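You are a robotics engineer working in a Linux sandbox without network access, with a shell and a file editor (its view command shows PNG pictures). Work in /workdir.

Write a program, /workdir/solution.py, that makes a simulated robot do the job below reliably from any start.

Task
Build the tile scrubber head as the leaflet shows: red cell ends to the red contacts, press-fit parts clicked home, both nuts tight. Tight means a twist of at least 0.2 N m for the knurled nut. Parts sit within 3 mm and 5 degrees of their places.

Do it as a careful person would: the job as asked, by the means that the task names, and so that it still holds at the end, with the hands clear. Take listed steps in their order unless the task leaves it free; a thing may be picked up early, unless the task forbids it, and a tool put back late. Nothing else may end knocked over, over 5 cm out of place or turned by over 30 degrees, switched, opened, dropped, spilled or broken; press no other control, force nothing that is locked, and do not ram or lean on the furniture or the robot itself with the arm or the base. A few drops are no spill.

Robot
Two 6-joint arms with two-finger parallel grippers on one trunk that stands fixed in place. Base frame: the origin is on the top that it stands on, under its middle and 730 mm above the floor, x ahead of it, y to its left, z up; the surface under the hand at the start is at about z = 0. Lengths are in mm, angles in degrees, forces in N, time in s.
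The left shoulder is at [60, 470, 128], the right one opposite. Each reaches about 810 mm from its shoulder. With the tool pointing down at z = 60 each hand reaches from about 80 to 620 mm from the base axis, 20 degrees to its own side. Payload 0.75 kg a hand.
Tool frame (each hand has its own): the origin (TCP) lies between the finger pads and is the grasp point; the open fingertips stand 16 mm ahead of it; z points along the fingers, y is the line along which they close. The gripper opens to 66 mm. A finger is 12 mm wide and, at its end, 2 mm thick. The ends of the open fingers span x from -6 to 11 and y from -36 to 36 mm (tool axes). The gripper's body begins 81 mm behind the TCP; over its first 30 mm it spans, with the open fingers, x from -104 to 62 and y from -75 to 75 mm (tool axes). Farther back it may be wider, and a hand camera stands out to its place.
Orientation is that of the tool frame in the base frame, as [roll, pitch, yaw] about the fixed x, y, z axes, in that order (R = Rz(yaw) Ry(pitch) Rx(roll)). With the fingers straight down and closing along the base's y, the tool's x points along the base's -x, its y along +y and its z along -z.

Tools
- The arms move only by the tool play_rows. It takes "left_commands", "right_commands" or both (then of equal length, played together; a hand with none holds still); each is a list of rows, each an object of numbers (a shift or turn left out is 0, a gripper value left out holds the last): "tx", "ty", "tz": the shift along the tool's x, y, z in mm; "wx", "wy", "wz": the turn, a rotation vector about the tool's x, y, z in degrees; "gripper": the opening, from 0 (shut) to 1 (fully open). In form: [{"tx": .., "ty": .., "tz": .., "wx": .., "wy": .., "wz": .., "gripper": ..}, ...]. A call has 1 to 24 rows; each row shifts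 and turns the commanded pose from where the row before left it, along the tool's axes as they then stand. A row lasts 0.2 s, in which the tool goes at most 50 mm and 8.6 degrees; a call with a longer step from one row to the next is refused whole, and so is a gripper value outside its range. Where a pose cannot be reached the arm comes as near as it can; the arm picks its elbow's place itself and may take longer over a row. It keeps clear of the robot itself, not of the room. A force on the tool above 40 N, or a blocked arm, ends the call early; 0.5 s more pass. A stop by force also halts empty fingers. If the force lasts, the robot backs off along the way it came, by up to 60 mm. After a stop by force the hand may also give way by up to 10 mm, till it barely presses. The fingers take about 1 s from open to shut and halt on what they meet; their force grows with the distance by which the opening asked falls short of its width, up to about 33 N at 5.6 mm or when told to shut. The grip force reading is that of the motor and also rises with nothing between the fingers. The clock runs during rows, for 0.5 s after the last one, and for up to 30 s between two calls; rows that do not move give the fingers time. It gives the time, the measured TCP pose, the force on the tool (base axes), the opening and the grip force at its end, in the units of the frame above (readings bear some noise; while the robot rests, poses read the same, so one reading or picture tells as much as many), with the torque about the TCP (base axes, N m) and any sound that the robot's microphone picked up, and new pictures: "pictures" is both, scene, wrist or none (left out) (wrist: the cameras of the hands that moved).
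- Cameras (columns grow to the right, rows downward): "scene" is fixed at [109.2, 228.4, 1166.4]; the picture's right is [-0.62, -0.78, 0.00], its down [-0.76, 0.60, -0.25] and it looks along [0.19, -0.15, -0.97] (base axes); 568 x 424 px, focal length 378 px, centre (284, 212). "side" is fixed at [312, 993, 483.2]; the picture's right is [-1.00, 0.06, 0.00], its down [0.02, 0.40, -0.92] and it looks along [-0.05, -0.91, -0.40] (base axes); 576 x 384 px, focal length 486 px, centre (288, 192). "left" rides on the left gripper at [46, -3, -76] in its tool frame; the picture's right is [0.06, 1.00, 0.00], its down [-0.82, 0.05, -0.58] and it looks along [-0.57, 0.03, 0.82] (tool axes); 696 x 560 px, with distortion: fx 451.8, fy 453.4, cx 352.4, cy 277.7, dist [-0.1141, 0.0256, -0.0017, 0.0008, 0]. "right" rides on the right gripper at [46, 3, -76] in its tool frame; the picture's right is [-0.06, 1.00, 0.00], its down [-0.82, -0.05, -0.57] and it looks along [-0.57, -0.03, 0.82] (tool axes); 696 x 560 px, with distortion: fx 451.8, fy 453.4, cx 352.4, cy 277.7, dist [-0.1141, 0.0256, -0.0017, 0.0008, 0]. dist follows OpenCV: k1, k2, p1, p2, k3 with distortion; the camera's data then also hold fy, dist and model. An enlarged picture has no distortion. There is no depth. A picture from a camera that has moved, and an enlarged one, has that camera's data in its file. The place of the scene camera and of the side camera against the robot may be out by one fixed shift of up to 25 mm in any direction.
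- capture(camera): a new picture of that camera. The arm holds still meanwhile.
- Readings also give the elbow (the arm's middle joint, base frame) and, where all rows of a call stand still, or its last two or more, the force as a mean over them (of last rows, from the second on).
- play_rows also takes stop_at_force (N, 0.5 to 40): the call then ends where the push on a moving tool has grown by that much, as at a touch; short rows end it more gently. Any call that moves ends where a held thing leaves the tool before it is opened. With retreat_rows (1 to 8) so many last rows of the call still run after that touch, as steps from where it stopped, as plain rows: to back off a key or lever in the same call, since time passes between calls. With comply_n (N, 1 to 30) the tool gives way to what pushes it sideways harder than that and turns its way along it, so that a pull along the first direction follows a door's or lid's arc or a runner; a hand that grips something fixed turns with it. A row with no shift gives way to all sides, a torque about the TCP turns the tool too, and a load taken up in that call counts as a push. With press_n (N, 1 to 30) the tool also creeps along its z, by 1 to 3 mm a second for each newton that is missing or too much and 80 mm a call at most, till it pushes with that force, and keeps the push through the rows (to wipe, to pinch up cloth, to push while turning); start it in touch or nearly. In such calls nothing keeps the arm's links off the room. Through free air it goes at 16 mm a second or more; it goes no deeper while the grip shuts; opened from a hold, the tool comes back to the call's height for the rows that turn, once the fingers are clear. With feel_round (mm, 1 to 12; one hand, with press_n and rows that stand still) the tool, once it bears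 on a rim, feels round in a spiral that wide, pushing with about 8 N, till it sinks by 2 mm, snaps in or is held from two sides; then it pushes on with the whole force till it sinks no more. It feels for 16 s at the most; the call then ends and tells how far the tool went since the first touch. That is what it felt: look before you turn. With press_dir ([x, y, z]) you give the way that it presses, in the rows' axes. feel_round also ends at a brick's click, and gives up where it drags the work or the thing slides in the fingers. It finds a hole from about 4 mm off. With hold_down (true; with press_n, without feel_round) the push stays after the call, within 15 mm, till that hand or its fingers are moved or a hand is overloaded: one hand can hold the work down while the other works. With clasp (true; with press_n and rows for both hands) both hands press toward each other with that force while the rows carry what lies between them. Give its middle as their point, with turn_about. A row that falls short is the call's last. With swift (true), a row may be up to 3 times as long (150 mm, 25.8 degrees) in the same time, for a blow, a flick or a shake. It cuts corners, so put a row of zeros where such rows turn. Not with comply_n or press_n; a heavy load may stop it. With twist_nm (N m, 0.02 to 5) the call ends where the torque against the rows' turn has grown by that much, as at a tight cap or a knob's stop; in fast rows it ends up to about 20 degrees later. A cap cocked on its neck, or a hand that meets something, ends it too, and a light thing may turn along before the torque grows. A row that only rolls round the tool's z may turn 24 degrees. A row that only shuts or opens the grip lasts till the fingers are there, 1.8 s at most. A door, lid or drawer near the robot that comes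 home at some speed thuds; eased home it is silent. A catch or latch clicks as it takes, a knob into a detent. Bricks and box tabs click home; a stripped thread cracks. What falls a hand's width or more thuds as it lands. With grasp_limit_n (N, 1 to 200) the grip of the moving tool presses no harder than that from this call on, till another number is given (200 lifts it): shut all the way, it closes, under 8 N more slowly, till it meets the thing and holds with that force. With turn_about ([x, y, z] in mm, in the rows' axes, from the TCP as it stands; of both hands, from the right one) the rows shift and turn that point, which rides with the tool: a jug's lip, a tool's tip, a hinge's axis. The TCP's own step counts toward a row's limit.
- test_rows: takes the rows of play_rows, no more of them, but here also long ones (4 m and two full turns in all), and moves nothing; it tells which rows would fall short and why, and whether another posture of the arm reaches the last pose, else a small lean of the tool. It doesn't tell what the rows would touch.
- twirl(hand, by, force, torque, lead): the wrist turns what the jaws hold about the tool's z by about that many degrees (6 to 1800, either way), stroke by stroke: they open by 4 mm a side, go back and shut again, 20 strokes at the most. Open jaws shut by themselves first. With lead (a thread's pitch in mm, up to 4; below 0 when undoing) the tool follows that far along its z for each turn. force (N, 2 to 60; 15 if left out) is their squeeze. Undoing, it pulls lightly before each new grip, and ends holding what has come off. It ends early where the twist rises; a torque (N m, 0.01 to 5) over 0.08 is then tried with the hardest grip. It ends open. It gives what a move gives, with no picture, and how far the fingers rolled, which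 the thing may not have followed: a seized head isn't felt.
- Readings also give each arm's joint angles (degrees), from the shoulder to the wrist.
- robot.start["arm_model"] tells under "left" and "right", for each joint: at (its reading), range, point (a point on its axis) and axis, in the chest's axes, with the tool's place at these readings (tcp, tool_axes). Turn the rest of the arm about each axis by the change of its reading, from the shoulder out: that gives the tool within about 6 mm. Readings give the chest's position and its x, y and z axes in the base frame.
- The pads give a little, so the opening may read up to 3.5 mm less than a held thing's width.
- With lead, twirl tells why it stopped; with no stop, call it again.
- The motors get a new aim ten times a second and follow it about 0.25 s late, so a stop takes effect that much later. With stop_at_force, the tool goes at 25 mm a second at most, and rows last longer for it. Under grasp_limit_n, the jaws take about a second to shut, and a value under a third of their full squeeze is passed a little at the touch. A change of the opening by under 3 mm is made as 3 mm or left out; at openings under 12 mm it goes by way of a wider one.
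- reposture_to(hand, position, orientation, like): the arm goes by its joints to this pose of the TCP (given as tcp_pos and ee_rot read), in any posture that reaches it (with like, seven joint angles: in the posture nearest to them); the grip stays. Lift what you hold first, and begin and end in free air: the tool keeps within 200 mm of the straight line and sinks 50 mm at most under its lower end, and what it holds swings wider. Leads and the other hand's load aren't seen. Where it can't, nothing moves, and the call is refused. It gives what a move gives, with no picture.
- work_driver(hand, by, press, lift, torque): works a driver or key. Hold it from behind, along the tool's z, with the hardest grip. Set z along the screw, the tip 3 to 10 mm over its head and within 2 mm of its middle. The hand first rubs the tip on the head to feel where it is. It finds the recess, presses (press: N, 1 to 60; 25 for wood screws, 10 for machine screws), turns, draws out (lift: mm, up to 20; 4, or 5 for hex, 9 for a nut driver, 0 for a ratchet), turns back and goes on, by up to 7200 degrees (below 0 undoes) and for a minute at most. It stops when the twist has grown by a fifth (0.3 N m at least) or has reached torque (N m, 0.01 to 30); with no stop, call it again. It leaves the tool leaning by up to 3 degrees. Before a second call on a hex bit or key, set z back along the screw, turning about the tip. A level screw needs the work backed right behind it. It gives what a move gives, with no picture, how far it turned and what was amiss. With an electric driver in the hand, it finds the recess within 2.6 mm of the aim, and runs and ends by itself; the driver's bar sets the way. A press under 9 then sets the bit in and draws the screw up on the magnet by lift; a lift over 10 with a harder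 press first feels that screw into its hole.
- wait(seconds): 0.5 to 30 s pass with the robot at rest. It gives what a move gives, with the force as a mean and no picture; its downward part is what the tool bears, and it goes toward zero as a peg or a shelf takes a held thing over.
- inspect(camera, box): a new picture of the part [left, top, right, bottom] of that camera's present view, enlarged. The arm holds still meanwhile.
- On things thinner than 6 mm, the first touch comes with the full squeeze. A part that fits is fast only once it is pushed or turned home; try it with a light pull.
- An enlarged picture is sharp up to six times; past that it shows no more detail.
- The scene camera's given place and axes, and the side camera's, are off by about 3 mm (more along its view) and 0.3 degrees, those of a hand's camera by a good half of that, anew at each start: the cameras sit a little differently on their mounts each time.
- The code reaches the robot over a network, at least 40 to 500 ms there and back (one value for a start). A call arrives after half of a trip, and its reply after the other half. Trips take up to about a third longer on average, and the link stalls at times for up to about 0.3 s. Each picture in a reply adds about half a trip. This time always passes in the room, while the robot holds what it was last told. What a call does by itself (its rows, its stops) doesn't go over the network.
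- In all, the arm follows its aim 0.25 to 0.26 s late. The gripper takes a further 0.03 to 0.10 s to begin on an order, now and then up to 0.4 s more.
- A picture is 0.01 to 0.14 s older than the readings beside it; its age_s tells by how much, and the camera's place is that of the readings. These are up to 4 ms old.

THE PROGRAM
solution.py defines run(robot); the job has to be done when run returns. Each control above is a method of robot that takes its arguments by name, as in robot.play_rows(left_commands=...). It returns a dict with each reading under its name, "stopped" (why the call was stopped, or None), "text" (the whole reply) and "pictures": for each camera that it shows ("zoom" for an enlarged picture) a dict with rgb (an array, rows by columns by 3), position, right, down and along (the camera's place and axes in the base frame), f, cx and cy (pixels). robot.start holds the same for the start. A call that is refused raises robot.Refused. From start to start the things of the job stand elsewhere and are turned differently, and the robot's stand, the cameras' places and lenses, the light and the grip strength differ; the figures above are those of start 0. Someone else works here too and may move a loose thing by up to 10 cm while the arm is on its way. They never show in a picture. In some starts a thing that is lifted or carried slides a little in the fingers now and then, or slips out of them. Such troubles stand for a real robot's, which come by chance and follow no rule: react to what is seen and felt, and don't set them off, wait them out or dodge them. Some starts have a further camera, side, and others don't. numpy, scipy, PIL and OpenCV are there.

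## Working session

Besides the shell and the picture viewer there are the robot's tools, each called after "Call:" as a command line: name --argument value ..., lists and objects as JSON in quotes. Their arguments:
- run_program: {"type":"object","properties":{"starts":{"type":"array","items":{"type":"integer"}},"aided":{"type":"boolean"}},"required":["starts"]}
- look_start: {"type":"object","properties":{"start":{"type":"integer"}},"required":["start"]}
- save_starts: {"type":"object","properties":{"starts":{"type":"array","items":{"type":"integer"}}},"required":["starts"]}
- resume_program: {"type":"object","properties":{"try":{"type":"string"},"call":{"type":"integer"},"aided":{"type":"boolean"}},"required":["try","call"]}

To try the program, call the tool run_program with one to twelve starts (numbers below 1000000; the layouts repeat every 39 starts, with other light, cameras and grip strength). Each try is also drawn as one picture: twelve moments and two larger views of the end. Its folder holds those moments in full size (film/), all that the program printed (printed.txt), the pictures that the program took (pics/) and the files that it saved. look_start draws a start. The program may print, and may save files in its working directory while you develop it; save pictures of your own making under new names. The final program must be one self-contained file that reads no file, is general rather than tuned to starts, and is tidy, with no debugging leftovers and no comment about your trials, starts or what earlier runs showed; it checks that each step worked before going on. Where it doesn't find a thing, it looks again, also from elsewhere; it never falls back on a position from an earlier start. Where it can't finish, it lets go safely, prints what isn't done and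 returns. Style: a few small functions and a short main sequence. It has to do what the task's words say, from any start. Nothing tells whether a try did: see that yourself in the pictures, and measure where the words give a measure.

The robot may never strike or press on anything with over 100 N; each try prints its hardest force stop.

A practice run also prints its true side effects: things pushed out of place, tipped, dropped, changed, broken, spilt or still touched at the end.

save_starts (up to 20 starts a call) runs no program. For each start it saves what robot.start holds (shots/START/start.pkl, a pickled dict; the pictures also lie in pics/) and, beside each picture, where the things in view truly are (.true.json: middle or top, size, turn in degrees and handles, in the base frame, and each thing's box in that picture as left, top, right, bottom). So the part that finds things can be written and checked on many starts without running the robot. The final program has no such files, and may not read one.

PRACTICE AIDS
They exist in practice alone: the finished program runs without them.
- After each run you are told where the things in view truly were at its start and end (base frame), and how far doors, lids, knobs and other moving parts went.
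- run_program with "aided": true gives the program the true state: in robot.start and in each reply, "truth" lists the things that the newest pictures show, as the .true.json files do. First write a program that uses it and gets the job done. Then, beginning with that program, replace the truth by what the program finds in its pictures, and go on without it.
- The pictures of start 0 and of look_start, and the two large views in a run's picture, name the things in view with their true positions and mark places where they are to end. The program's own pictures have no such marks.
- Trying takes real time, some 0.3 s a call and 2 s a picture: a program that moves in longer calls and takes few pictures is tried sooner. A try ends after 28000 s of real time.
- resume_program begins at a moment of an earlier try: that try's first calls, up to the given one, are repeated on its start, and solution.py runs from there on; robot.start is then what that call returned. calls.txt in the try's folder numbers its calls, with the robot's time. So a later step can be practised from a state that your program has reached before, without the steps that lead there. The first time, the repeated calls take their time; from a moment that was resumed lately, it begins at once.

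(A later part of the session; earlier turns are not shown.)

```bash
cd /workdir; ls; wc -l src/*; cat src/i_work.py src/z_main.py
```

```text
dev
pics
runs
shots
solution.py
src
start0
tmp
   121 src/a_geom.py
   140 src/b_shape.py
   220 src/c_view.py
   167 src/d_parts.py
   185 src/e_find.py
   323 src/f_arm.py
   131 src/g_plan.py
   321 src/h_bench.py
   322 src/i_work.py
    56 src/z_main.py
  1986 total
# ---------------------------------------------------------------- taking a part

def turned_spread(rotation, shift, angle):
    """Covariance for standard deviations that are given along turned axes."""
    axes = np.kron(np.eye(2), rotation[:3, :3])
    return axes @ variance(shift, angle) @ axes.T


def standing_off(arm, tool, ground):
    """A pose from which the hand's camera overlooks the place of a grip."""
    tools = np.array([shifted(tool, up * UP - back * tool[:3, 2]) for up, back in ((25, 45), (50, 15), (10, 45), (42, 0), (30, 0))])
    costs = posture_costs(arm, tools).clip(0, 50) + np.arange(len(tools)) + 60 * (headroom(ground.roomy, tools, BODY_POINTS) < 6)
    return tools[costs.argmin()]


def approach(bench, part, route):
    """Brings a hand over a loose part and measures it; gives the arm, the grip's pose and its width."""
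    cost, arm, tool, width = route.pick(part.pose)
    for loyalty in (3, 100):
        planned = np.isfinite(cost)
        if planned:
            bench.use(arm)
            ground = bench.grounds()[arm]
            arm.travel(ground.roomy, arm.solve(standing_off(arm, tool, ground)), OPEN)
        else:
            arm = bench.overlook(part.middle, 190)
        if not bench.sight(arm, part, thorough=True):
            bench.phantoms.append(part)
            bench.loose.remove(part)
            raise Setback("the part is not where it was seen")
        cost, arm, tool, width = route.pick(part.pose, (arm, tool), loyalty)
        if planned and arm is bench.busy and np.isfinite(cost):
            return arm, tool, width
    raise Setback("no hand can take the part where it lies")


def pick(bench, part, route):
    """Takes a loose part; gives the arm that holds it."""
    arm, tool, width = approach(bench, part, route)
    before = part.pose
    rise = np.clip(apply(before, part.kind.corners)[:, 2].max() + 3 - apply(tool, (PAD, 0, TIP))[2], 9, 24)
    arm.travel(bench.grounds()[arm].roomy, arm.solve(shifted(tool, rise * UP)), min(width + 22, OPEN))
    if not bench.sight(arm, part, thorough=False):
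        raise Setback("the part has moved")
    tool = matched(part.kind, part.pose, before) @ inv(before) @ tool
    arm.set_fingers(width + 10)
    arm.settle(shifted(tool, rise * UP), (3.5, 3, 20))
    arm.follow(arm.line(tool, 8))
    arm.settle(tool, (2.2, 2.2, 1.7))
    arm.set_fingers(0)
    if not width - 4.5 < arm.width < width + 7:
        raise Setback("the fingers missed the part")
    hold = inv(arm.tool()) @ part.pose
    arm.load, arm.source, arm.hold = part, arm.tool(), shifted(hold, (0, (inv(tool) @ part.pose)[1, 3] - hold[1, 3], 0))
    bench.loose.remove(part)
    arm.follow(arm.rising(arm.joints, 22), free=False, look=True)
    check_way_round(arm, bench.hand_view(arm))
    return arm


def clearer(fit, other):
    """Whether a fit is clearly more like the picture than another."""
    return fit.evidence > 1.2 * max(other.evidence, 0) + 4


def check_hold(arm, view, doubt, screens=()):
    """Measures how the part sits in the fingers; doubt is about how far (mm) it may have slid. It swings most readily about the pinch."""
    kind, tool = arm.load.kind, arm.tool()
    view.screens = arm.fingers() + list(screens)
    pose, pinch = tool @ arm.hold, tool @ frame((PAD, 0, TIP - 6))
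    swung = np.array([pinch @ frame(rotation=ry(angle)) @ inv(pinch) @ pose for angle in sorted(range(-48, 49, 6), key=abs)])
    swing = gap(pose, swung[1]) / 2
    spread = turned_spread(tool, (1, 0.4, 1), (1, 1.5, 1.5)) + np.outer(swing, swing)
    fit = polish(view, kind, pose, np.linalg.inv(spread * doubt ** 2))
    if fit.score < 0.5 or kind.radius < 40:
        wider = search(view, kind, view.likeness(kind.colours), swung, 8.0, np.linalg.inv(turned_spread(tool, (3, 1, 3), (2, 6, 4))), 5)
        fit = wider if clearer(wider, fit) else fit
    if fit.score > 0.3:
        arm.hold = inv(tool) @ matched(kind, fit.pose, pose)
    return fit


def check_way_round(arm, view):
    """Measures the hold on a part just taken, and turns it end for end if that is clearly more like the picture."""
    kind, fit = arm.load.kind, check_hold(arm, view, 1.5)
    if len(kind.rests) > 1:
        other = polish(view, kind, kind.flipped(arm.tool() @ arm.hold, arm.width), firmness(1, 2))
        if clearer(other, fit):
            arm.hold = inv(arm.tool()) @ other.pose


def set_down(bench, arm, placing):
    """Lays the part in the hand down at this pose."""
    part = arm.load
    arm.travel(bench.grounds()[arm].roomy, arm.solve(shifted(placing, 12 * UP) @ inv(arm.hold)))
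    check_hold(arm, bench.hand_view(arm), 0.7)
    arm.follow(arm.line(shifted(placing, -2 * UP) @ inv(arm.hold), 3), push=3, free=False)
    part.pose = placing
    bench.loose.append(part)
    arm.let_go(arm.width + 14, 20)


def put_back(bench, arm):
    """Lays the part in the hand down where it was taken, however it has slid since."""
    placing, corners = arm.source @ arm.hold, arm.load.kind.corners
    overhang = apply(arm.load.pose, corners)[:, 2].min() - apply(placing, corners)[:, 2].min()
    set_down(bench, arm, shifted(placing, max(overhang, 0) * UP))


def free_spot(bench):
    """A place on the table, before the board, with the most room round it."""
    spots = np.array(box([-212], range(-120, 121, 30), [TABLE]))
    crowd = [sum(norm(part.middle - spot) < part.kind.radius + 90 for part in bench.loose) + abs(abs(spot[1]) - 60) / 1e3 for spot in spots]
    return spots[np.argmin(crowd)]


# ---------------------------------------------------------------- seating a part

def measure(bench, arm, placing):
    """How far the part in the hand is from a placing in the assembly, from fresh pictures. The plate blinds the hand's camera."""
    view, kind = bench.hand_view(arm), arm.load.kind
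    if kind is not PLATE:
        bench.register(arm, view)
    check_hold(arm, view, 0.7, [(bench.assembly(), np.eye(4), -0.3)])
    if kind is PLATE:
        bench.watch(arm)
    pose = arm.tool() @ arm.hold
    if norm(gap(pose, matched(kind, placing, pose))[3:]) > 11:
        raise Setback("the part has swung in the fingers")
    return apply(pose - placing, kind.middle)


def line_up(bench, arm, seat, mouth):
    """Holds the part so that a dip of the arm brings it into the mouth of its seat; gives its height over the mouth."""
    kind, foot = seat.kind, frame(seat.kind.middle * (seat.kind is CELL))
    arm.travel(bench.grounds()[arm].roomy, arm.raised(arm.solve(mouth @ inv(arm.hold)), 12))
    for attempt in range(8):
        height = measure(bench, arm, mouth)[2]
        landing = arm.tool(arm.raised(arm.joints, -height)) @ arm.hold
        miss = gap(landing @ foot, matched(kind, mouth, landing) @ foot)
        askew = math.radians(0.45 * kind.radius * abs(miss[5]) + min(0.4 * kind.radius, 14) * norm(miss[3:5]))
        if norm(miss[:2]) + askew < seat.play + 0.15 * attempt and -1.5 < height < 14:
            return height
        hover = arm.tool(arm.raised(arm.solve(mouth @ inv(arm.hold)), 5))
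        arm.stroke(hover, (arm.hold @ foot)[:3, 3], min(1.3, 40 / kind.radius), look=True)
    raise Setback("the part does not come to rest over its seat")


def wiggle(arm, placing, radius, push):
    """Leads the part round a small circle about a nearby placing while the arm pushes down."""
    goal = placing @ inv(arm.hold)
    circuit = [shifted(goal, radius * np.array([math.cos(angle), math.sin(angle), 0])) for angle in np.arange(9) * math.pi / 3]
    arm.follow(arm.solve(np.array([*circuit, goal])), push=push, free=False, look=True)


def entered(arm, seat, miss):
    """Whether a part that is this far from the mouth of its seat has found its way in. A press fit stops soon after."""
    if seat.clicks:
        return arm.clicked or miss[2] < -1.5 or norm(miss[:2]) < seat.play
    return miss[2] < -3 and (norm(miss[:2]) < 1.3 or miss[2] < 0.5 - min(seat.depth, 8))


def enter(bench, arm, seat, placing):
    """Brings the part in the hand into the mouth of its seat; gives its height over the seat."""
    mouth, way = shifted(placing, seat.depth * UP), min(seat.depth, 8)
    for radius in (1.2, 1.8, 2.4):
        arm.dip(line_up(bench, arm, seat, mouth) + way, 2)
        miss = measure(bench, arm, mouth)
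        if not entered(arm, seat, miss):
            wiggle(arm, shifted(mouth, -way * UP), radius, 2)
            miss = measure(bench, arm, mouth)
        if entered(arm, seat, miss):
            return miss[2] + seat.depth
        arm.let_go(None, 12)
    raise Setback("the part does not go into its seat")


def press_home(bench, arm, seat, placing, height):
    """Slides the part down its seat and, if it is a press fit, pushes till it clicks."""
    enough = 6 if seat.clicks else seat.slack - 1
    for _ in range(math.ceil(height / 10) + 1):
        if height > enough and not arm.clicked:
            goal = shifted(placing, max(height - 12, -1) * UP)
            arm.follow(arm.line(goal @ inv(arm.hold), 4), push=4, free=False, look=True)
            last, height = height, measure(bench, arm, placing)[2]
            if height > max(last - 2, enough) and not seat.clicks:
                wiggle(arm, goal, 1.2, 6)
                height = measure(bench, arm, placing)[2]
    for push in ((9, 15, 21, 27, 40) if seat.tries < 3 else (9, 18, 48)) * seat.clicks:
        if not arm.clicked:
            arm.dip(1, push)
            height = measure(bench, arm, placing)[2]
    if not arm.clicked and (seat.clicks or height > seat.slack):
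        raise Setback("the part does not go home")


def seen_at(bench, arm, seat, heights):
    """The part that the hand's picture shows at about one of these heights over its seat; None if it shows what the part would hide."""
    view, kind, rest, place = bench.hand_view(arm), seat.kind, bench.assembly(seat.part), np.eye(4)
    poses, shown = [shifted(seat.pose, height * UP) for height in heights], []
    view.screens += [(kind.rough, pose, 2.0) for pose in (poses[0], poses[-1])]
    bench.register(arm, view, seat.part)
    view.screens = [*arm.fingers(), (rest, place, -0.3)]
    fit = max((polish(view, kind, pose, firmness((0.5, 0.5, 1.5), (2, 2, 1))) for pose in poses), key=lambda fit: fit.evidence)
    for screens in ([], [(kind.rough, fit.pose, 0)]):
        view.screens = arm.fingers() + screens
        shown.append(max(refine(view, rest, place, place, firmness(0.3, 0.1), (2,)).evidence, 0))
    return Part(kind, matched(kind, fit.pose, seat.pose)) if fit.score > 0.35 and fit.evidence > shown[0] - shown[1] else None


def confirm(bench, arm, seat):
    """Looks whether a part sits home in the seat; one that is stuck on the way counts as loose."""
    part = seen_at(bench, arm, seat, np.arange(0, seat.depth + 2, 2.5))
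    if part:
        miss = gap(seat.pose, part.pose)
        bench.loose = [other for other in bench.loose if norm(other.middle - part.middle) > 12]
        if miss[2] < seat.slack and norm(miss[3:]) < 4.5:
            seat.part = Part(seat.kind, seat.pose)
        else:
            bench.loose.append(part)


def insert(bench, arm, seat, placing):
    """Brings the part in the hand to its seat, lets go and checks that it stays there. What has clicked is never pulled at."""
    part, arm.sounds = arm.load, ""
    seat.tries += 1
    try:
        press_home(bench, arm, seat, placing, enter(bench, arm, seat, placing))
    except Setback:
        if not arm.clicked:
            raise
    if arm.clicked:
        part.pose, seat.part = seat.pose, part
    else:
        part.pose = arm.tool() @ arm.hold
        bench.loose.append(part)
    arm.let_go(arm.width + 7, 25)
    if not seat.part:
        confirm(bench, arm, seat)
    if not seat.part:
        raise Setback("the part did not stay in its seat")


def bring(bench, seat):
    """Takes a part of the seat's kind, sets it down and takes it anew till it is held the right way, and seats it."""
    arm = bench.busy if bench.busy and bench.busy.load else None
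    if not arm:
        bench.find(seat.kind)
    part = arm.load if arm else min((part for part in bench.loose if part.kind is seat.kind), key=lambda part: norm(part.middle - seat.pose[:3, 3]))
    route = Route(seat, bench.grounds(part), free_spot(bench))
    for _ in range(5):
        arm = arm if arm and arm.load else pick(bench, part, route)
        placing, final = route.place(arm)
        if final:
            return insert(bench, arm, seat, placing)
        set_down(bench, arm, placing)
    raise Setback("the part could not be turned the right way up")


# ---------------------------------------------------------------- screwing a nut down

def astride(arm, seat, height, stroke, offset=0.0):
    """The most upright joint angles, rolled back by half a stroke, at which the fingers straddle a nut that is this high over the plate."""
    tip = apply(seat.pose, (0, 0, 0.6 * height - 0.3))
    tools = np.array([frame(tip, heading_to(arm, tip) @ ry(180 - tilt)) @ frame((-offset, 0, -TIP)) for tilt in range(40)])
    joints = arm.solve(tools)
    return np.r_[joints[np.argmax(joints[:, 2] > 35), :5], -stroke / 2 * arm.side]


def known_height(seat):
    """How high the nut was over the plate when last seen."""
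    return seat.part.pose[2, 3] - seat.pose[2, 3] + THREAD


def nut_height(bench, arm, seat):
    """How high the nut is over the plate, from the hand's picture."""
    part = seen_at(bench, arm, seat, np.arange(0, known_height(seat) + 2, 1.5) - THREAD)
    if not part:
        seat.part = None
        raise Setback("the nut is not on its stud")
    seat.part.pose = shifted(seat.pose, (part.pose - seat.pose)[2, 3] * UP)
    return known_height(seat)


def straddle(bench, arm, seat, stroke, offset=0.0):
    """Lowers the open fingers round the nut."""
    bench.use(arm)
    arm.travel(bench.grounds()[arm].roomy, arm.raised(astride(arm, seat, known_height(seat), stroke, offset), 15), 36)
    start = arm.tool(astride(arm, seat, nut_height(bench, arm, seat) + 2, stroke, offset))
    arm.stroke(start)
    arm.settle(start, (1.2, 1.2, 2.5))


def run_down(bench, arm, seat):
    """Turns the nut, in long quick strokes at first and in short slow ones at the end, till the twist rises."""
    height = known_height(seat)
    for _ in range(18):
        stroke, pace, squeeze, twist = (300, 24, 12, 0.15) if height > 1.8 else (126, 6, FULL_GRIP, 0.27)
        if abs(stroke / 2 + arm.side * arm.aim[5]) > 2:
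            arm.roll(-stroke / 2 - arm.side * arm.aim[5], 24, 36)
        sink = np.clip(apply(arm.tool() - arm.tool(astride(arm, seat, height - 1, 0)), (0, 0, TIP))[2], 0, 1.5)
        if arm.roll(stroke, pace, 0, sink, grasp_limit_n=squeeze, twist_nm=twist):
            return
        arm.roll(-stroke, 24, 36, look=True)
        height = nut_height(bench, arm, seat)
    raise Setback("the nut does not run down")


def screw_down(bench, seat):
    """Runs the nut down its stud; a second, slow turn with a fresh grip proves it tight."""
    arm = max(bench.arms, key=lambda arm: tilt_of(arm.tool(astride(arm, seat, 0, 0))) + 2 * (arm is bench.busy))
    for _ in range(4):
        straddle(bench, arm, seat, 300)
        run_down(bench, arm, seat)
        arm.let_go(36, 25)
        if nut_height(bench, arm, seat) < 1.5:
            straddle(bench, arm, seat, 42, PAD)
            tight = arm.roll(42, 2, 0, twist_nm=0.3) and arm.width > 23
            arm.let_go(36, 25)
            if tight:
                return
    raise Setback("the nut does not get tight")
# ---------------------------------------------------------------- the job

def fit_part(bench, seat):
    """Does one step of the leaflet."""
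    inside = bench.missing([seat.kind]) or any(part.kind is seat.kind and part.in_housing for part in bench.loose)
    if seat.tries and inside and not seat.part and not (bench.busy and bench.busy.load):
        confirm(bench, bench.overlook(seat.pose[:3, 3] + seat.depth * UP, 190), seat)
    if not seat.part:
        bring(bench, seat)
    if seat.kind is NUT:
        screw_down(bench, seat)


def recover(bench, keep):
    """After a setback, lifts the busy hand clear. Unless it is to keep a part that it holds, it lets go and the bench is looked over anew."""
    arm = bench.busy
    if arm:
        bench.last_setback = arm.tool()[:3, 3] * (1, 1, 0)
        arm.let_go(None if arm.load else arm.width + 8, 45)
        bench.use(arm)
        if arm.load and keep:
            return
        if arm.load:
            put_back(bench, arm)
    bench.survey()


def withdraw(bench):
    """Parks both arms, with nothing in their hands."""
    if bench.busy and bench.busy.load:
        recover(bench, keep=False)
    bench.use(None)


def persist(bench, step, *details, tries=6):
    """Does a step, and after a setback tries it again; False if it never works."""
    for attempt in range(tries):
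        try:
            if attempt:
                recover(bench, keep=attempt % 2)
            step(bench, *details)
            return True
        except (Setback, bench.robot.Refused, ValueError, IndexError, cv2.error) as trouble:
            print(f"Setback: {trouble}")
    return False


def run(robot):
    bench = Bench(robot)
    ready = persist(bench, Bench.survey) and all(persist(bench, Bench.calibrate, arm) for arm in bench.arms)
    undone = list(itertools.dropwhile(lambda seat: ready and persist(bench, fit_part, seat), bench.seats))
    persist(bench, withdraw)
    if undone or not ready:
        print("Not done:", ", ".join(seat.kind.name for seat in undone) or "the whole job")
    else:
        print("All parts are fitted and both nuts are tight.")
```

```bash
cd /workdir; cat src/f_arm.py src/h_bench.py
```

```text
# ---------------------------------------------------------------- the arms

OPEN, TIP, PAD = 66.0, 15.6, 3.3  # widest opening; the fingertips' place along the tool's z, and their middle along its x
FULL_GRIP = 200
PARK = np.array([99.0, -17, 106, 0, 91, -90])
LOWEST, HIGHEST = np.array([[-60, -45, 25, -100, 25, -155], [140, 66, 150, 100, 122, 155]])
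LAGS = np.array([[-0.2, -2.5, -0.75, -0.2, -0.27, -0.22], [0.2, -0.25, 0.05, 0.2, 0.27, 0.22]])  # aim less joint, falling and rising
TRUST = np.array([0.25, 0.5, 0.15, 0.25, 0.25, 0.25])  # share of a joint's miss that is put down to its lag
STROKE = np.array([0.25, 0.7, 1.0, 0.5, 0.5, 0.5])  # degrees of travel after which it trails evenly
SPRING = np.array([6.0, 5.4, 5.0, 1.5, 1.0, 0.5])  # N m for each degree
LASTING = np.array([1, 1, 1, 3, 3, 3, 15, 15, 4.0])  # spread of the errors in the joints' zeros and the stand's place
PASSING = np.array([0.1, 0.15, 0.15, 0.25, 0.25, 0.25])  # spread of the joint errors that change with the posture
FINGER_SECTIONS = np.array([(TIP, -1.7, 8.5, 1.2), (-42, -13, 21, 21), (-45, -20, 27, 23), (-52, -24, 29, 24), (-76, -20, 20, 24)])


class Setback(Exception):
    """A step went wrong in a way that a fresh try may mend."""


def finger_shape(side):
    shape, sections = Shape(), [box((x0, x1), (0, side * thick), [z]) for z, x0, x1, thick in FINGER_SECTIONS]
    return shape.solid(sections[0] + sections[1]).solid(sum(sections[1:], []))


def fingertips(width):
    """The outline of both fingertips as the hand's camera sees it."""
    shape = Shape(1.0).solid(box((0, 1), (0, 1), (-101, -100)))
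    for side in (-1, 1):
        near, far = (8.54, side * width / 2, TIP), (-1.66, side * width / 2, TIP)
        shape.line(near, far, weight=2).line(far, (-7.7, far[1], -20)).line(near, (16.33, near[1] + side * 13.2, -20))
    return shape


def lattice(spacing, *spans):
    """Points on the surface of a box."""
    points = np.array(box(*(np.linspace(low, high, math.ceil((high - low) / spacing) + 1) for low, high in spans)))
    return points[(np.isclose(points, points.min(axis=0)) | np.isclose(points, points.max(axis=0))).any(axis=1)]


def finger_points():
    """Points round both shut fingers."""
    rims = []
    for z in (TIP, 12, 8, 4, 0, -5, -10, -16, -22, -28, -35, -45, -52, -64):
        x0, x1, thick = (np.interp(-z, -FINGER_SECTIONS[:, 0], column) for column in FINGER_SECTIONS.T[1:])
        rim = lattice(5 if z > -25 else 9, (x0, x1), (0.01, thick))
        rims += [np.c_[rim * (1, side), np.full(len(rim), z)] for side in (-1, 1)]
    return np.vstack(rims).astype(np.float32)


FINGERS, FINGER_POINTS = [finger_shape(-1), finger_shape(1)], finger_points()
BODY_POINTS = np.vstack([lattice(14, (-33, 33), (-76, 76), (-102, -74)), lattice(14, (38, 62), (-22, 22), (-96, -73)),
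                         lattice(21, (-120, -60), (-37, 37), (-138, -93)),
                         *(circle(38, z, (0, 0), 10) for z in range(-240, -110, 25))]).astype(np.float32)


def headroom(terrain, tools, points, opening=0.0):
    """The least height over the terrain of points that ride with the tool; the opening spreads them along its y."""
    tools = tools.astype(np.float32)
    spread = np.sign(points[:, 1]) * np.asarray(opening, np.float32)[..., None] / 2
    return terrain.clearance(points @ tools[..., :3, :3].swapaxes(-1, -2) + tools[..., None, :3, 3]
                             + spread[..., None] * tools[..., None, :3, 1])


def burden(joints):
    """How the arm's reach scales each joint's lag."""
    reach = math.sin(math.radians(joints[1] + 11)) + math.sin(math.radians(joints[1] + joints[2]))
    return np.array([1, 0.25 + 0.42 * reach, 1, 1, 1, 1])


def row_between(start, end):
    local = inv(start) @ end
    return dict(zip(("tx", "ty", "tz", "wx", "wy", "wz"), np.r_[local[:3, 3], turn_of(local)].round(5).tolist()))


def eased(count):
    return (1 - np.cos(np.linspace(0, math.pi, count + 1)[1:, None])) / 2


class Arm:
    """One arm: where its tool truly is, as pictures have shown, and how to aim its soft joints."""

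    def __init__(self, robot, hand):
        self.robot, self.hand, self.side = robot, hand, SIDE[hand]
        self.origin = np.zeros(3)
        self.errors, self.spread = np.zeros(15), np.diag(np.r_[LASTING, PASSING] ** 2)
        self.joints = inverse(hand, self.read_pose(robot.start))
        self.aim, self.lags = self.joints, LAGS.copy()
        self.load = self.hold = self.source = None
        self.astray, self.sounds = True, ""
        self.take(robot.start)
        self.mount = self.true_mount(robot.start["pictures"][hand])

    def read_pose(self, reply):
        return frame(reply[f"{self.hand}_tcp_pos"], Rotation.from_euler("xyz", reply[f"{self.hand}_ee_rot"], degrees=True).as_matrix())

    def take(self, reply):
        joints = inverse(self.hand, self.read_pose(reply))
        kept = np.r_[np.ones(9), np.full(6, 0.9 * math.exp(-norm(joints - self.joints) / 20))]
        self.errors = self.errors * kept
        self.spread = self.spread * np.outer(kept, kept) + np.diag((1 - kept ** 2) * np.r_[LASTING, PASSING] ** 2)
        self.reply, self.joints, self.width = reply, joints, reply[f"{self.hand}_gripper_width"]
        self.sounds += str(reply.get("heard") or "")

    @property
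    def clicked(self):
        """Whether something has clicked home, and not come out again, since the sounds were last cleared."""
        return self.sounds.rfind("snap") > self.sounds.rfind("pop")

    def true_mount(self, picture):
        """The camera's pose in the tool's frame, set right by the fingertips in its picture."""
        view, tips = View(picture, inv(self.read_pose(self.reply)) @ camera_pose(picture)), fingertips(self.width)
        starts = [frame(view.pose[:3, :3] @ [*shift / view.scale_at(UP * TIP), depth])
                  for _, shift in best_shifts(view, tips, np.eye(4), 30, 2, 4) for depth in (-3, 0, 3)]
        fit = max((refine(view, tips, start, np.eye(4), firmness(1.7, 0.15), (8, 6, 4, 3, 2)) for start in starts), key=lambda f: f.score)
        return inv(fit.pose) @ view.pose if fit.score > 0.5 else view.pose

    # -- where the tool is

    def tool(self, joints=None):
        """The tool's true pose in the world at these joint readings, or at the present ones."""
        joints = (self.joints if joints is None else joints) + self.errors[:6] + self.errors[9:]
        return shifted(forward(self.hand, joints)[0], self.errors[6:9] - self.origin)

    def solve(self, poses):
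        """The joint readings at which the tool truly has these poses."""
        return inverse(self.hand, frame(self.origin - self.errors[6:9]) @ poses) - self.errors[:6] - self.errors[9:]

    def levers(self, point):
        """How each of the errors moves a point that rides with the tool."""
        joints = jacobian(self.hand, self.joints + self.errors[:6], point + self.origin - self.errors[6:9])
        return np.hstack([joints, np.eye(6, 3), joints])

    def doubt(self, pose):
        """Covariance of where a thing that truly has this pose appears to the hand's camera."""
        levers = self.levers(pose[:3, 3])
        return levers @ self.spread @ levers.T

    def learn(self, fit, pose, spread):
        """Takes in a fit of a thing whose pose is known to within spread; gives the thing's likeliest pose."""
        levers, total = self.levers(pose[:3, 3]), self.doubt(pose) + spread
        pose = nudged(pose, spread @ np.linalg.solve(total, gap(pose, fit.pose)))
        gain, seen = self.spread @ levers.T @ np.linalg.inv(self.doubt(pose)), inv(self.tool()) @ fit.pose
        for _ in range(3):
            self.errors = self.errors + gain @ gap(self.tool() @ seen, pose)
        shrink = np.linalg.solve(fit.information @ total + np.eye(6), fit.information)
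        self.spread = self.spread - self.spread @ levers.T @ shrink @ levers @ self.spread
        return pose

    def fingers(self):
        """The fingers, as screens for a view."""
        return [(shape, self.tool() @ frame((0, side * self.width / 2, 0)), 1.2) for shape, side in zip(FINGERS, (-1, 1))]

    # -- moving

    def play(self, aims, opening=None, at=0, look=False, **options):
        """Sends the aim through these joint angles, setting the opening at one of them; with look, it ends in a picture."""
        rows, pose = [], forward(self.hand, self.aim)[0]
        for number, aim in enumerate([*aims, *aims[-1:] * look]):
            start, step = pose, gap(pose, forward(self.hand, aim)[0])
            count = int(max(norm(step[:3]) / 49, norm(step[3:]) / 8.4)) + 1
            for index in range(count):
                last, pose = pose, nudged(start, step * (index + 1) / count)
                rows.append(row_between(last, pose))
            if opening is not None and number == at:
                rows[-count]["gripper"] = float(np.clip(opening / OPEN, 0, 1))
        for first in range(0, len(rows), 24):
            self.send(rows[first:first + 24], look and first + 24 >= len(rows), **options)
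        self.aim = aims[-1]

    def send(self, rows, look, **options):
        """Plays rows. After a stop the aim is known only roughly, and the arm counts as astray."""
        self.take(self.robot.play_rows(**{f"{self.hand}_commands": rows}, pictures="wrist" if look else "none", **options))
        stop = self.reply["stopped"] or ""
        if stop:
            self.aim, self.astray = self.joints, True
        if self.load and (self.width < 2.5 or "left the tool" in stop):
            self.load, stop = None, "the part slipped out of the fingers"
        if stop and "torque grew" not in stop:
            raise Setback(stop)

    def reposture(self, joints):
        """Goes to these joint angles through free air, and so sets the aim afresh."""
        pose = forward(self.hand, joints)[0]
        self.take(self.robot.reposture_to(hand=self.hand, position=pose[:3, 3].tolist(), like=np.insert(joints, 2, 0).tolist(),
                                          orientation=Rotation.from_matrix(pose[:3, :3]).as_euler("xyz", degrees=True).tolist()))
        self.aim, self.astray = joints, False

    def lag(self, joints, way):
        """How far the aim has to lead joints that turn these ways (1, -1, or 0 at rest) against friction and weight."""
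        return (self.lags[0] * (1 - way) + self.lags[1] * (1 + way)) / 2 * burden(joints)

    def lead(self, path, lead, push=0.0):
        """The aims that draw the joints along a path, from the lead that they have, with a downward push (N); and the last ways."""
        aims, last, way = [], self.joints, np.zeros(6)
        bearing = -math.degrees(1e-3) * self.levers(apply(self.tool(), (0, 0, TIP)))[2, :6] / SPRING
        for joints in path:
            way = np.where(np.abs(joints - last) > 0.01, np.sign(joints - last), way)
            wanted = self.lag(joints, way) + push * bearing
            if np.abs(wanted - lead).max() > 0.9:
                aims.append(last + lead + 0.8 * (wanted - lead))
            aims.append(joints + wanted)
            last, lead = joints, wanted
        return aims, way

    def follow(self, path, opening=None, push=0.0, free=True, look=False):
        """Leads the joints along a path; in free air, where they end tells of their lags."""
        aims, way = self.lead(path, self.aim - self.joints, push)
        self.play(aims, opening, look=look)
        if free and not self.astray:
            miss = np.array([way < 0, way > 0]) * TRUST * np.clip(path[-1] - self.joints, -1, 1) / burden(self.joints)
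            self.lags = LAGS + np.clip(0.96 * (self.lags - LAGS) + miss, -0.7, 0.7)

    def line(self, goal, stride):
        """The joint path of a straight move of the tool, with at most stride millimetres a row."""
        start = self.tool()
        step = gap(start, goal)
        shares = eased(max(2, math.ceil(1.5 * max(norm(step[:3]) / stride, norm(step[3:]) / 7))))
        return self.solve(np.array([nudged(start, step * share) for share in shares]))

    def stroke(self, goal, point=(0, 0, TIP), lean=1.3, look=False):
        """Brings a point of the tool down on its place in a nearby pose. The elbow moves in jerks: it stays if the tool may lean so far."""
        end, weights = self.solve(goal), np.array([20, 20, 20, 1, 1, 1])[:, None]
        levers = jacobian(self.hand, end + self.errors[:6], apply(goal, point) + self.origin - self.errors[6:9])
        others = np.linalg.lstsq(np.delete(weights * levers, 2, axis=1), -(weights * levers)[:, 2], rcond=None)[0]
        sparing = np.insert(others, 2, 1) * (self.joints - end)[2]
        if norm(levers[3:] @ sparing) < lean:
            end = end + sparing
        change = end - self.joints
        stroke = np.sign(change) * STROKE * (np.abs(change) > 0.12 * STROKE)
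        stroke[1] = STROKE[1]
        end = np.where(stroke == 0, self.joints, end)
        way_there = np.linspace(self.joints, end - stroke, math.ceil(np.abs(change).max() / 2) + 1)[1:]
        self.follow([*way_there, end - 0.6 * stroke, end - 0.2 * stroke, end], look=look)

    def settle(self, goal, within, look=False):
        """Makes up to three strokes, till the fingertips are that near (along x, y, z) to where a nearby pose has them."""
        for _ in range(3):
            if norm(apply(goal - self.tool(), (0, 0, TIP)) / within) > 1:
                self.stroke(goal, look=look)

    def raised(self, joints, height):
        """These joint angles, with the tool that much higher by a turn of the shoulder alone."""
        return joints + np.eye(6)[1] * height / jacobian(self.hand, joints, forward(self.hand, joints)[0][:3, 3])[2, 1]

    def rising(self, joints, height):
        """The joint path of a lift: straight up, or by the shoulder alone where the arm would stretch too far."""
        heights = height * eased(max(2, math.ceil(height / 6)))
        path = self.solve(np.array([shifted(self.tool(joints), rise * UP) for rise in heights]))
        return path if path[-1, 2] > 32 else self.raised(joints, heights)

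    def dip(self, depth, push, look=True):
        """Lowers the tool by the shoulder alone, with a push (N) on top."""
        self.follow(np.linspace(self.joints, self.raised(self.joints, -depth), math.ceil(depth / 2) + 2)[1:], push=push, free=False, look=look)

    def let_go(self, opening, rise):
        """Takes all push off the joints, opens the fingers that far, lifts the hand and looks."""
        rest = self.lag(self.joints, 0)
        lift, _ = self.lead(self.rising(self.joints, rise), rest)
        self.load = None if opening is not None else self.load
        self.play([(self.aim + self.joints + rest) / 2, self.joints + rest, self.joints + rest, *lift], opening, at=2, look=True, grasp_limit_n=FULL_GRIP)

    def set_fingers(self, opening):
        self.play([self.aim], opening)

    def roll(self, angle, pace, opening, sink=0.0, look=False, **options):
        """Sets the fingers, lowers the aim by sink and rolls the tool about its z at that many degrees a row; True if the twist stopped it."""
< truncated lines 267-395 >
... the base frame, from the teal of its rim."""
    points = np.array(box(range(200, 600, 20), range(-400, 400, 20), [-TABLE]))
    scene.board = scene.commonest_tone(points)
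    spots = scene.on_plane(np.argwhere(scene.likeness(dict(teal=1)) > 0)[:, ::-1], RIM - TABLE - 10)
    for _ in range(2):
        near = (np.abs(points[:, None, :2] - spots[:, :2]) < (85, 132)).all(axis=2)
        best = points[near.sum(axis=1).argmax()]
        points = best + box(range(-40, 41, 4), range(-40, 41, 4), [0])
    inside = spots[(np.abs(spots[:, :2] - best[:2]) < (100, 150)).all(axis=1)]
    return frame((*np.percentile(inside[:, :2], (3, 97), axis=0).mean(axis=0), -TABLE))


def leaflet_place(view):
    """Where the leaflet stands behind the board: the lightest stretch of its width."""
    places = np.arange(-450, 451, 5)
    lightness = view.tones_at(np.array([[(x, y, 0) for x in range(174, 200)] for y in places]))[..., 0].max(axis=1)
    return frame((0, places[42 + np.convolve(lightness, np.ones(85), "valid").argmax()], 0))


def red_ends(view):
    """For each cell holder, the side (along y) of its red contact."""
    contacts = np.array([[[(x + dx, y + end * 35.2, DECK + 16.6) for dx in range(-5, 6)] for end in (-1, 1)] for x, y in CRADLES])
    return 2 * view.tones_at(contacts)[..., 1].mean(axis=2).argmax(axis=1) - 1


def identify(view, kinds, wanted, floor, around, ignored, phantoms):
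    """Those of the wanted parts (kinds alike in colour) that a view shows; a look that proved false before counts for less."""
    spots, on_table = [], lambda point: -310 < point[0] < 210 and abs(point[1]) < 600
    for kind in filter(wanted.count, kinds):
        for fit in locate(view, kind, floor, on_table, around, ignored, len(wanted) + 3):
            middle = apply(fit.pose, kind.middle)
            fit.merit -= 0.3 * (fit.score < SEEN) + 0.4 * sum(part.kind is kind and norm(part.middle - middle) < 25 for part in phantoms)
            spot = next((spot for place, spot in spots if norm(place[:2] - middle[:2]) < 1.2 * min(kind.radius, 45)), None)
            if spot is None:
                spots.append((middle, {kind: fit}))
            else:
                spot.setdefault(kind, fit)
    merits = np.array([[spot[kind].merit if kind in spot else 0 for _, spot in spots] for kind in wanted])
    pairs = zip(*linear_sum_assignment(np.maximum(merits, 0.7), maximize=True))
    return [Part(wanted[row], spots[column][1][wanted[row]].pose) for row, column in pairs if merits[row, column] > 0.7]


def heading_to(arm, point):
    """The turn about the vertical that points from the arm's shoulder to a point."""
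    return rz(math.degrees(math.atan2(*(point + arm.origin - shoulder(arm.hand))[1::-1])))


class Bench:
    """The arms, the housing with what is fitted to it, and the loose parts."""

    def __init__(self, robot):
        self.robot, self.arms = robot, [Arm(robot, hand) for hand in SIDE]
        self.seats, self.loose, self.phantoms, self.tones = [], [], [], {}
        self.busy = self.origin = self.leaflet = self.scene = self.scene_pose = self.first_tones = None
        self.last_setback = np.zeros(3)

    @property
    def fitted(self):
        return [seat.part for seat in self.seats if seat.part]

    def assembly(self, without=None):
        return Group([(HOUSING, np.eye(4)), *((part.kind.core, part.pose) for part in self.fitted if part is not without)])

    def floor(self, parts=None):
        """What a loose part can lie on, or all that is fixed together with these parts."""
        parts = [part for part in self.loose if part.kind is PLATE] if parts is None else parts
        return Terrain([(BOARD, np.eye(4)), *self.assembly().pieces, *pieces(parts)])

    def grounds(self, without=None):
        """For each arm, all that it has to clear."""
        common = Terrain([(FENCES, np.eye(4)), self.leaflet], self.floor([part for part in self.loose if part is not without]))
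        grounds = {}
        for arm in self.arms:
            at = shoulder(arm.hand)[:2]
            robot = Shape().turned([(42, 0, 0), (42, 900, 0)]).turned([(100, 0, 0), (100, 22, 0), (70, 22, 0), (70, 175, 0)], at)
            robot.solid(box((-200, 100), (arm.side * 110, arm.side * 700), (0, 600)))
            grounds[arm] = Ground(Terrain([(robot, frame(-self.origin))], common))
        return grounds

    def use(self, arm):
        """Parks the other arm, or both. A stop upsets the aims of both arms, so after one both start afresh from there."""
        astray = any(each.astray for each in self.arms)
        if self.busy and (astray or self.busy is not arm):
            self.busy.travel(self.grounds()[self.busy].roomy, PARK, look=False)
        for each in self.arms * astray:
            each.reposture(PARK)
        self.busy = arm

    # -- the scene camera

    def scene_view(self, points):
        return View(enlarged(self.robot, self.scene, points), self.scene_pose, board=self.tones.get("scene"))

    def find_housing(self):
        """Sets the world's origin at the housing and lists its seats; gives a view of the whole bench."""
        picture = self.robot.capture(camera="scene")["pictures"]["scene"]
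        self.scene_pose = inv(rough_housing(View(picture))) @ camera_pose(picture)
        self.scene = View(picture, self.scene_pose)
        view = self.scene_view(BENCH_POINTS)
        starts = [frame(view.on_plane(view.pixels(np.zeros(3)) + shift, 0)[0]) for _, shift in best_shifts(view, HOUSING, np.eye(4), 60, 3, 3)]
        stiffness = firmness(25, (0.3, 0.3, 3))
        fit = max((refine(view, HOUSING, start, start, stiffness, (6, 4, 3, 2, 2, 2)) for start in starts), key=lambda fit: fit.score)
        if fit.score < 0.35:
            raise Setback("the housing is not to be seen")
        both = Group([(HOUSING, np.eye(4)), (BOARD, np.eye(4))])
        self.scene_pose = view.pose = inv(refine(view, both, fit.pose, fit.pose, stiffness, (12, 8, 6, 4, 3, 2, 2)).pose) @ view.pose
        self.origin = np.r_[(camera_pose(picture) @ inv(view.pose))[:2, 3], -TABLE]
        for arm in self.arms:
            arm.origin = self.origin
        self.first_tones, view.board = view.tones, self.tones.setdefault("scene", view.commonest_tone(BOARD_POINTS))
        self.leaflet, self.seats = (LEAFLET, leaflet_place(view)), leaflet_steps(red_ends(view))
        return view

    def survey(self):
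        """Parks the arms and finds anew all loose parts, but for those known to lie in the housing."""
        self.use(None)
        view, place = self.scene_view(BENCH_POINTS) if self.seats else self.find_housing(), np.eye(4)
        fit = refine(view, self.assembly(), place, place, firmness((1.5, 1.5, 0.1), (0.02, 0.02, 0.5)), (4, 3, 2, 2))
        if fit.score > 0.35:
            self.scene_pose = view.pose = inv(fit.pose) @ view.pose
        stand = Shape().turned([(125, 0, 0), (125, 70, 0)])
        stands = [(stand, frame(shoulder(hand) * (1, 1, 0) - self.origin)) for hand in SIDE]
        changed = cv2.dilate(np.uint8(norm(cv2.blur(view.tones - self.first_tones, (7, 7))) > 0.25), np.ones((11, 11))) > 0
        self.loose = [part for part in self.loose if part.in_housing]
        self.spot_parts(view, KIN, 10 * UP, view.covered([*stands, (SURROUNDS, place), self.leaflet]) | view.covered([(HOUSING, place)]) & ~changed)

    def watch(self, arm):
        """Learns where the arm truly is from its load in the scene camera's picture, which tells little of heights."""
        kind, pose = arm.load.kind, arm.tool() @ arm.hold
        view = self.scene_view(apply(pose, 1.15 * kind.corners))
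        view.screens = [(Shape().turned([(50, -400, 0), (50, 0, 0)]), arm.tool(), 0)]
        stiffness = np.linalg.inv(arm.doubt(pose) + variance(0.3, 0.2)) + firmness((99, 99, 0.05), (0.05, 0.05, 99))
        starts = [pose, *(realigned(view, pose, shift) for _, shift in best_shifts(view, kind.shape, pose, 12, 2, 2))]
        fit = max((refine(view, kind.shape, start, pose, stiffness, (5, 3, 2, 2)) for start in starts), key=lambda fit: fit.evidence)
        if fit.score < 0.25:
            raise Setback("the scene camera does not show the part in the hand")
        arm.learn(Fit(pose, information=fit.information), fit.pose, STILL)

    def missing(self, kinds):
        have = collections.Counter(part.kind for part in self.loose + self.fitted)
        return list((collections.Counter(seat.kind for seat in self.seats if seat.kind in kinds) - have).elements())

    def spot_parts(self, view, groups, around, ignored):
        """Adds those missing parts of these groups that the view shows outside the ignored pixels."""
        for kinds in filter(self.missing, groups):
            floor, tray = self.floor(), PLATE.rough if "grey" in kinds[0].colours else BUSHES
            taken = view.covered((tray if part.kind is PLATE else part.kind.rough, part.pose) for part in self.loose + self.fitted)
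            for part in identify(view, kinds, self.missing(kinds), floor, around, ignored | taken, self.phantoms):
                flat = resting(part.kind, part.pose, floor)
                if flat is None:
                    part.pose = grounded(view, part.kind, part.pose[None], floor)[0]
                else:
                    flat, level = posed(part.kind, part.middle, flat[None, :3, :3]), apply(flat, part.kind.corners)[:, 2].min()
                    part.pose = grounded(view, part.kind, flat, level=level)[0]
                self.loose.append(part)

    # -- the hands' cameras

    def hand_view(self, arm):
        view = View(arm.picture(), arm.tool() @ arm.mount, arm.fingers(), self.tones.get(arm.hand))
        if arm.load:
            view.screens.append((arm.load.kind.rough, arm.tool() @ arm.hold, 2.5))
        return view

    def register(self, arm, view, without=None):
        """Learns where the arm truly is from the assembly in its picture; False if that is not to be seen."""
        assembly, place = self.assembly(without), np.eye(4)
        stiffness = np.linalg.inv(arm.doubt(place))
        fit = refine(view, assembly, place, place, stiffness, (10, 6, 4, 3, 2))
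        for reach in (24, 72):
            if fit.score < 0.55:
                starts = [realigned(view, place, shift) for _, shift in best_shifts(view, assembly, place, reach, 4, 3)]
                fits = [refine(view, assembly, start, place, stiffness, (16, 12, 8, 8, 5, 3, 2)) for start in starts]
                fit = max([fit, *fits], key=lambda fit: fit.evidence - 3 * gap(place, fit.pose) @ stiffness @ gap(place, fit.pose))
        if fit.score < 0.4 or fit.evidence < 15:
            return False
        before = arm.tool()
        arm.learn(fit, place, STILL)
        view.move(arm.tool() @ inv(before))
        return True

    def calibrate(self, arm):
        """Shows the housing to a hand's camera from several sides."""
        self.use(arm)
        ground, seen = self.grounds()[arm], 0
        for x, y, tilt, lean, spin in ((-50, 70, 15, 0, 0), (-10, 60, 15, 20, 70), (-50, 40, 15, -20, -70), (-70, 90, 10, 0, 20)):
            point = np.array([x, -arm.side * y, 170])
            arm.travel(ground.roomy, arm.solve(frame(point, heading_to(arm, point) @ rx(lean) @ ry(180 - tilt) @ rz(spin))), OPEN)
            view = self.hand_view(arm)
            if self.register(arm, view):
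                self.tones.setdefault(arm.hand, view.commonest_tone(BOARD_POINTS))
                seen += 1
            if seen == 3:
                return
        if not seen:
            raise Setback(f"the {arm.hand} hand does not see the housing")

    def overlook(self, point, distance):
        """Points a hand's camera at a place from that far above, or as near to it as a hand can get; gives the arm."""
        options = []
        for (arm, ground), share in itertools.product(self.grounds().items(), (1, 0.8, 0.5)):
            cameras = [frame(share * point, heading_to(arm, share * point) @ ry(180 - tilt) @ rz(90)) for tilt in range(-10, 50, 5)]
            tools = np.array(cameras) @ frame(-distance * UP) @ inv(arm.mount)
            costs = posture_costs(arm, tools) + 5 * tools[:, 2, :3] @ arm.mount[:3, 2] + 99 * (arm.margin(ground.roomy, tools, OPEN) < 20)
            options.append((costs.min() + (arm is not self.busy) + 60 * (1 - share), arm, ground, tools[costs.argmin()]))
        cost, arm, ground, tool = min(options, key=lambda option: option[0])
        if cost > 70:
            raise Setback("no hand can look at the place")
        self.use(arm)
        arm.travel(ground.roomy, arm.solve(tool), OPEN)
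        return arm

    def find(self, kind):
        """Sees to it that the loose parts of this kind are known, if need be by looking all over the bench."""
        kinds = next(kinds for kinds in KIN if kind in kinds)
        if self.busy and (kind is PLATE or self.missing([kind])):
            self.survey()
        for point in [self.last_setback, *OUTLOOKS]:
            if self.missing([kind]):
                view = self.hand_view(self.overlook(point, 280))
                self.loose = [part for part in self.loose if not (part.kind in kinds and view.shows(part.middle[None], 110)[0])]
                self.spot_parts(view, [kinds], apply(view.pose, 280 * UP), False)
        if not any(part.kind is kind for part in self.loose):
            raise Setback("the part is nowhere to be seen")

    def sight(self, arm, part, thorough):
        """Measures a loose part anew with a hand's camera; False if it is not there."""
        kind, view = part.kind, self.hand_view(arm)
        others = [other for other in self.loose if other is not part]
        floor, like = self.floor([other for other in others if other.kind is PLATE]), view.likeness(kind.colours)
        if part.in_housing:
            self.register(arm, view)
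            view.screens.append((self.assembly(), np.eye(4), -0.3))
        fits = [track(view, kind, like, part.pose[None], 12 if thorough else 6, firmness(3, 3))]
        best = lambda: max(fits, key=lambda fit: fit.merit + (fit.score > SEEN))
        if thorough:
            fits.append(recognise(view, kind, like, part.middle, floor))
        if thorough and best().score < 0.55:
            fits.append(recognise(view, kind, like, part.middle, floor, track))
        if thorough and best().score < SEEN:
            kindred = [other for other in others + self.fitted if any(kind in kinds and other.kind in kinds for kinds in KIN)]
            fits += locate(view, kind, floor, lambda point: norm(point - part.middle) < 130, part.middle, view.covered(pieces(kindred)))
        if best().score < SEEN:
            return False
        part.pose = best().pose
        flat = None if part.in_housing else resting(kind, part.pose, floor)
        if flat is not None:
            spread = variance((10, 10, 0.4), (0.3, 0.3, 10))
            part.pose = arm.learn(refine(view, kind.shape, part.pose, flat, np.linalg.inv(arm.doubt(flat) + spread), (3, 2)), flat, spread)
        return True
```

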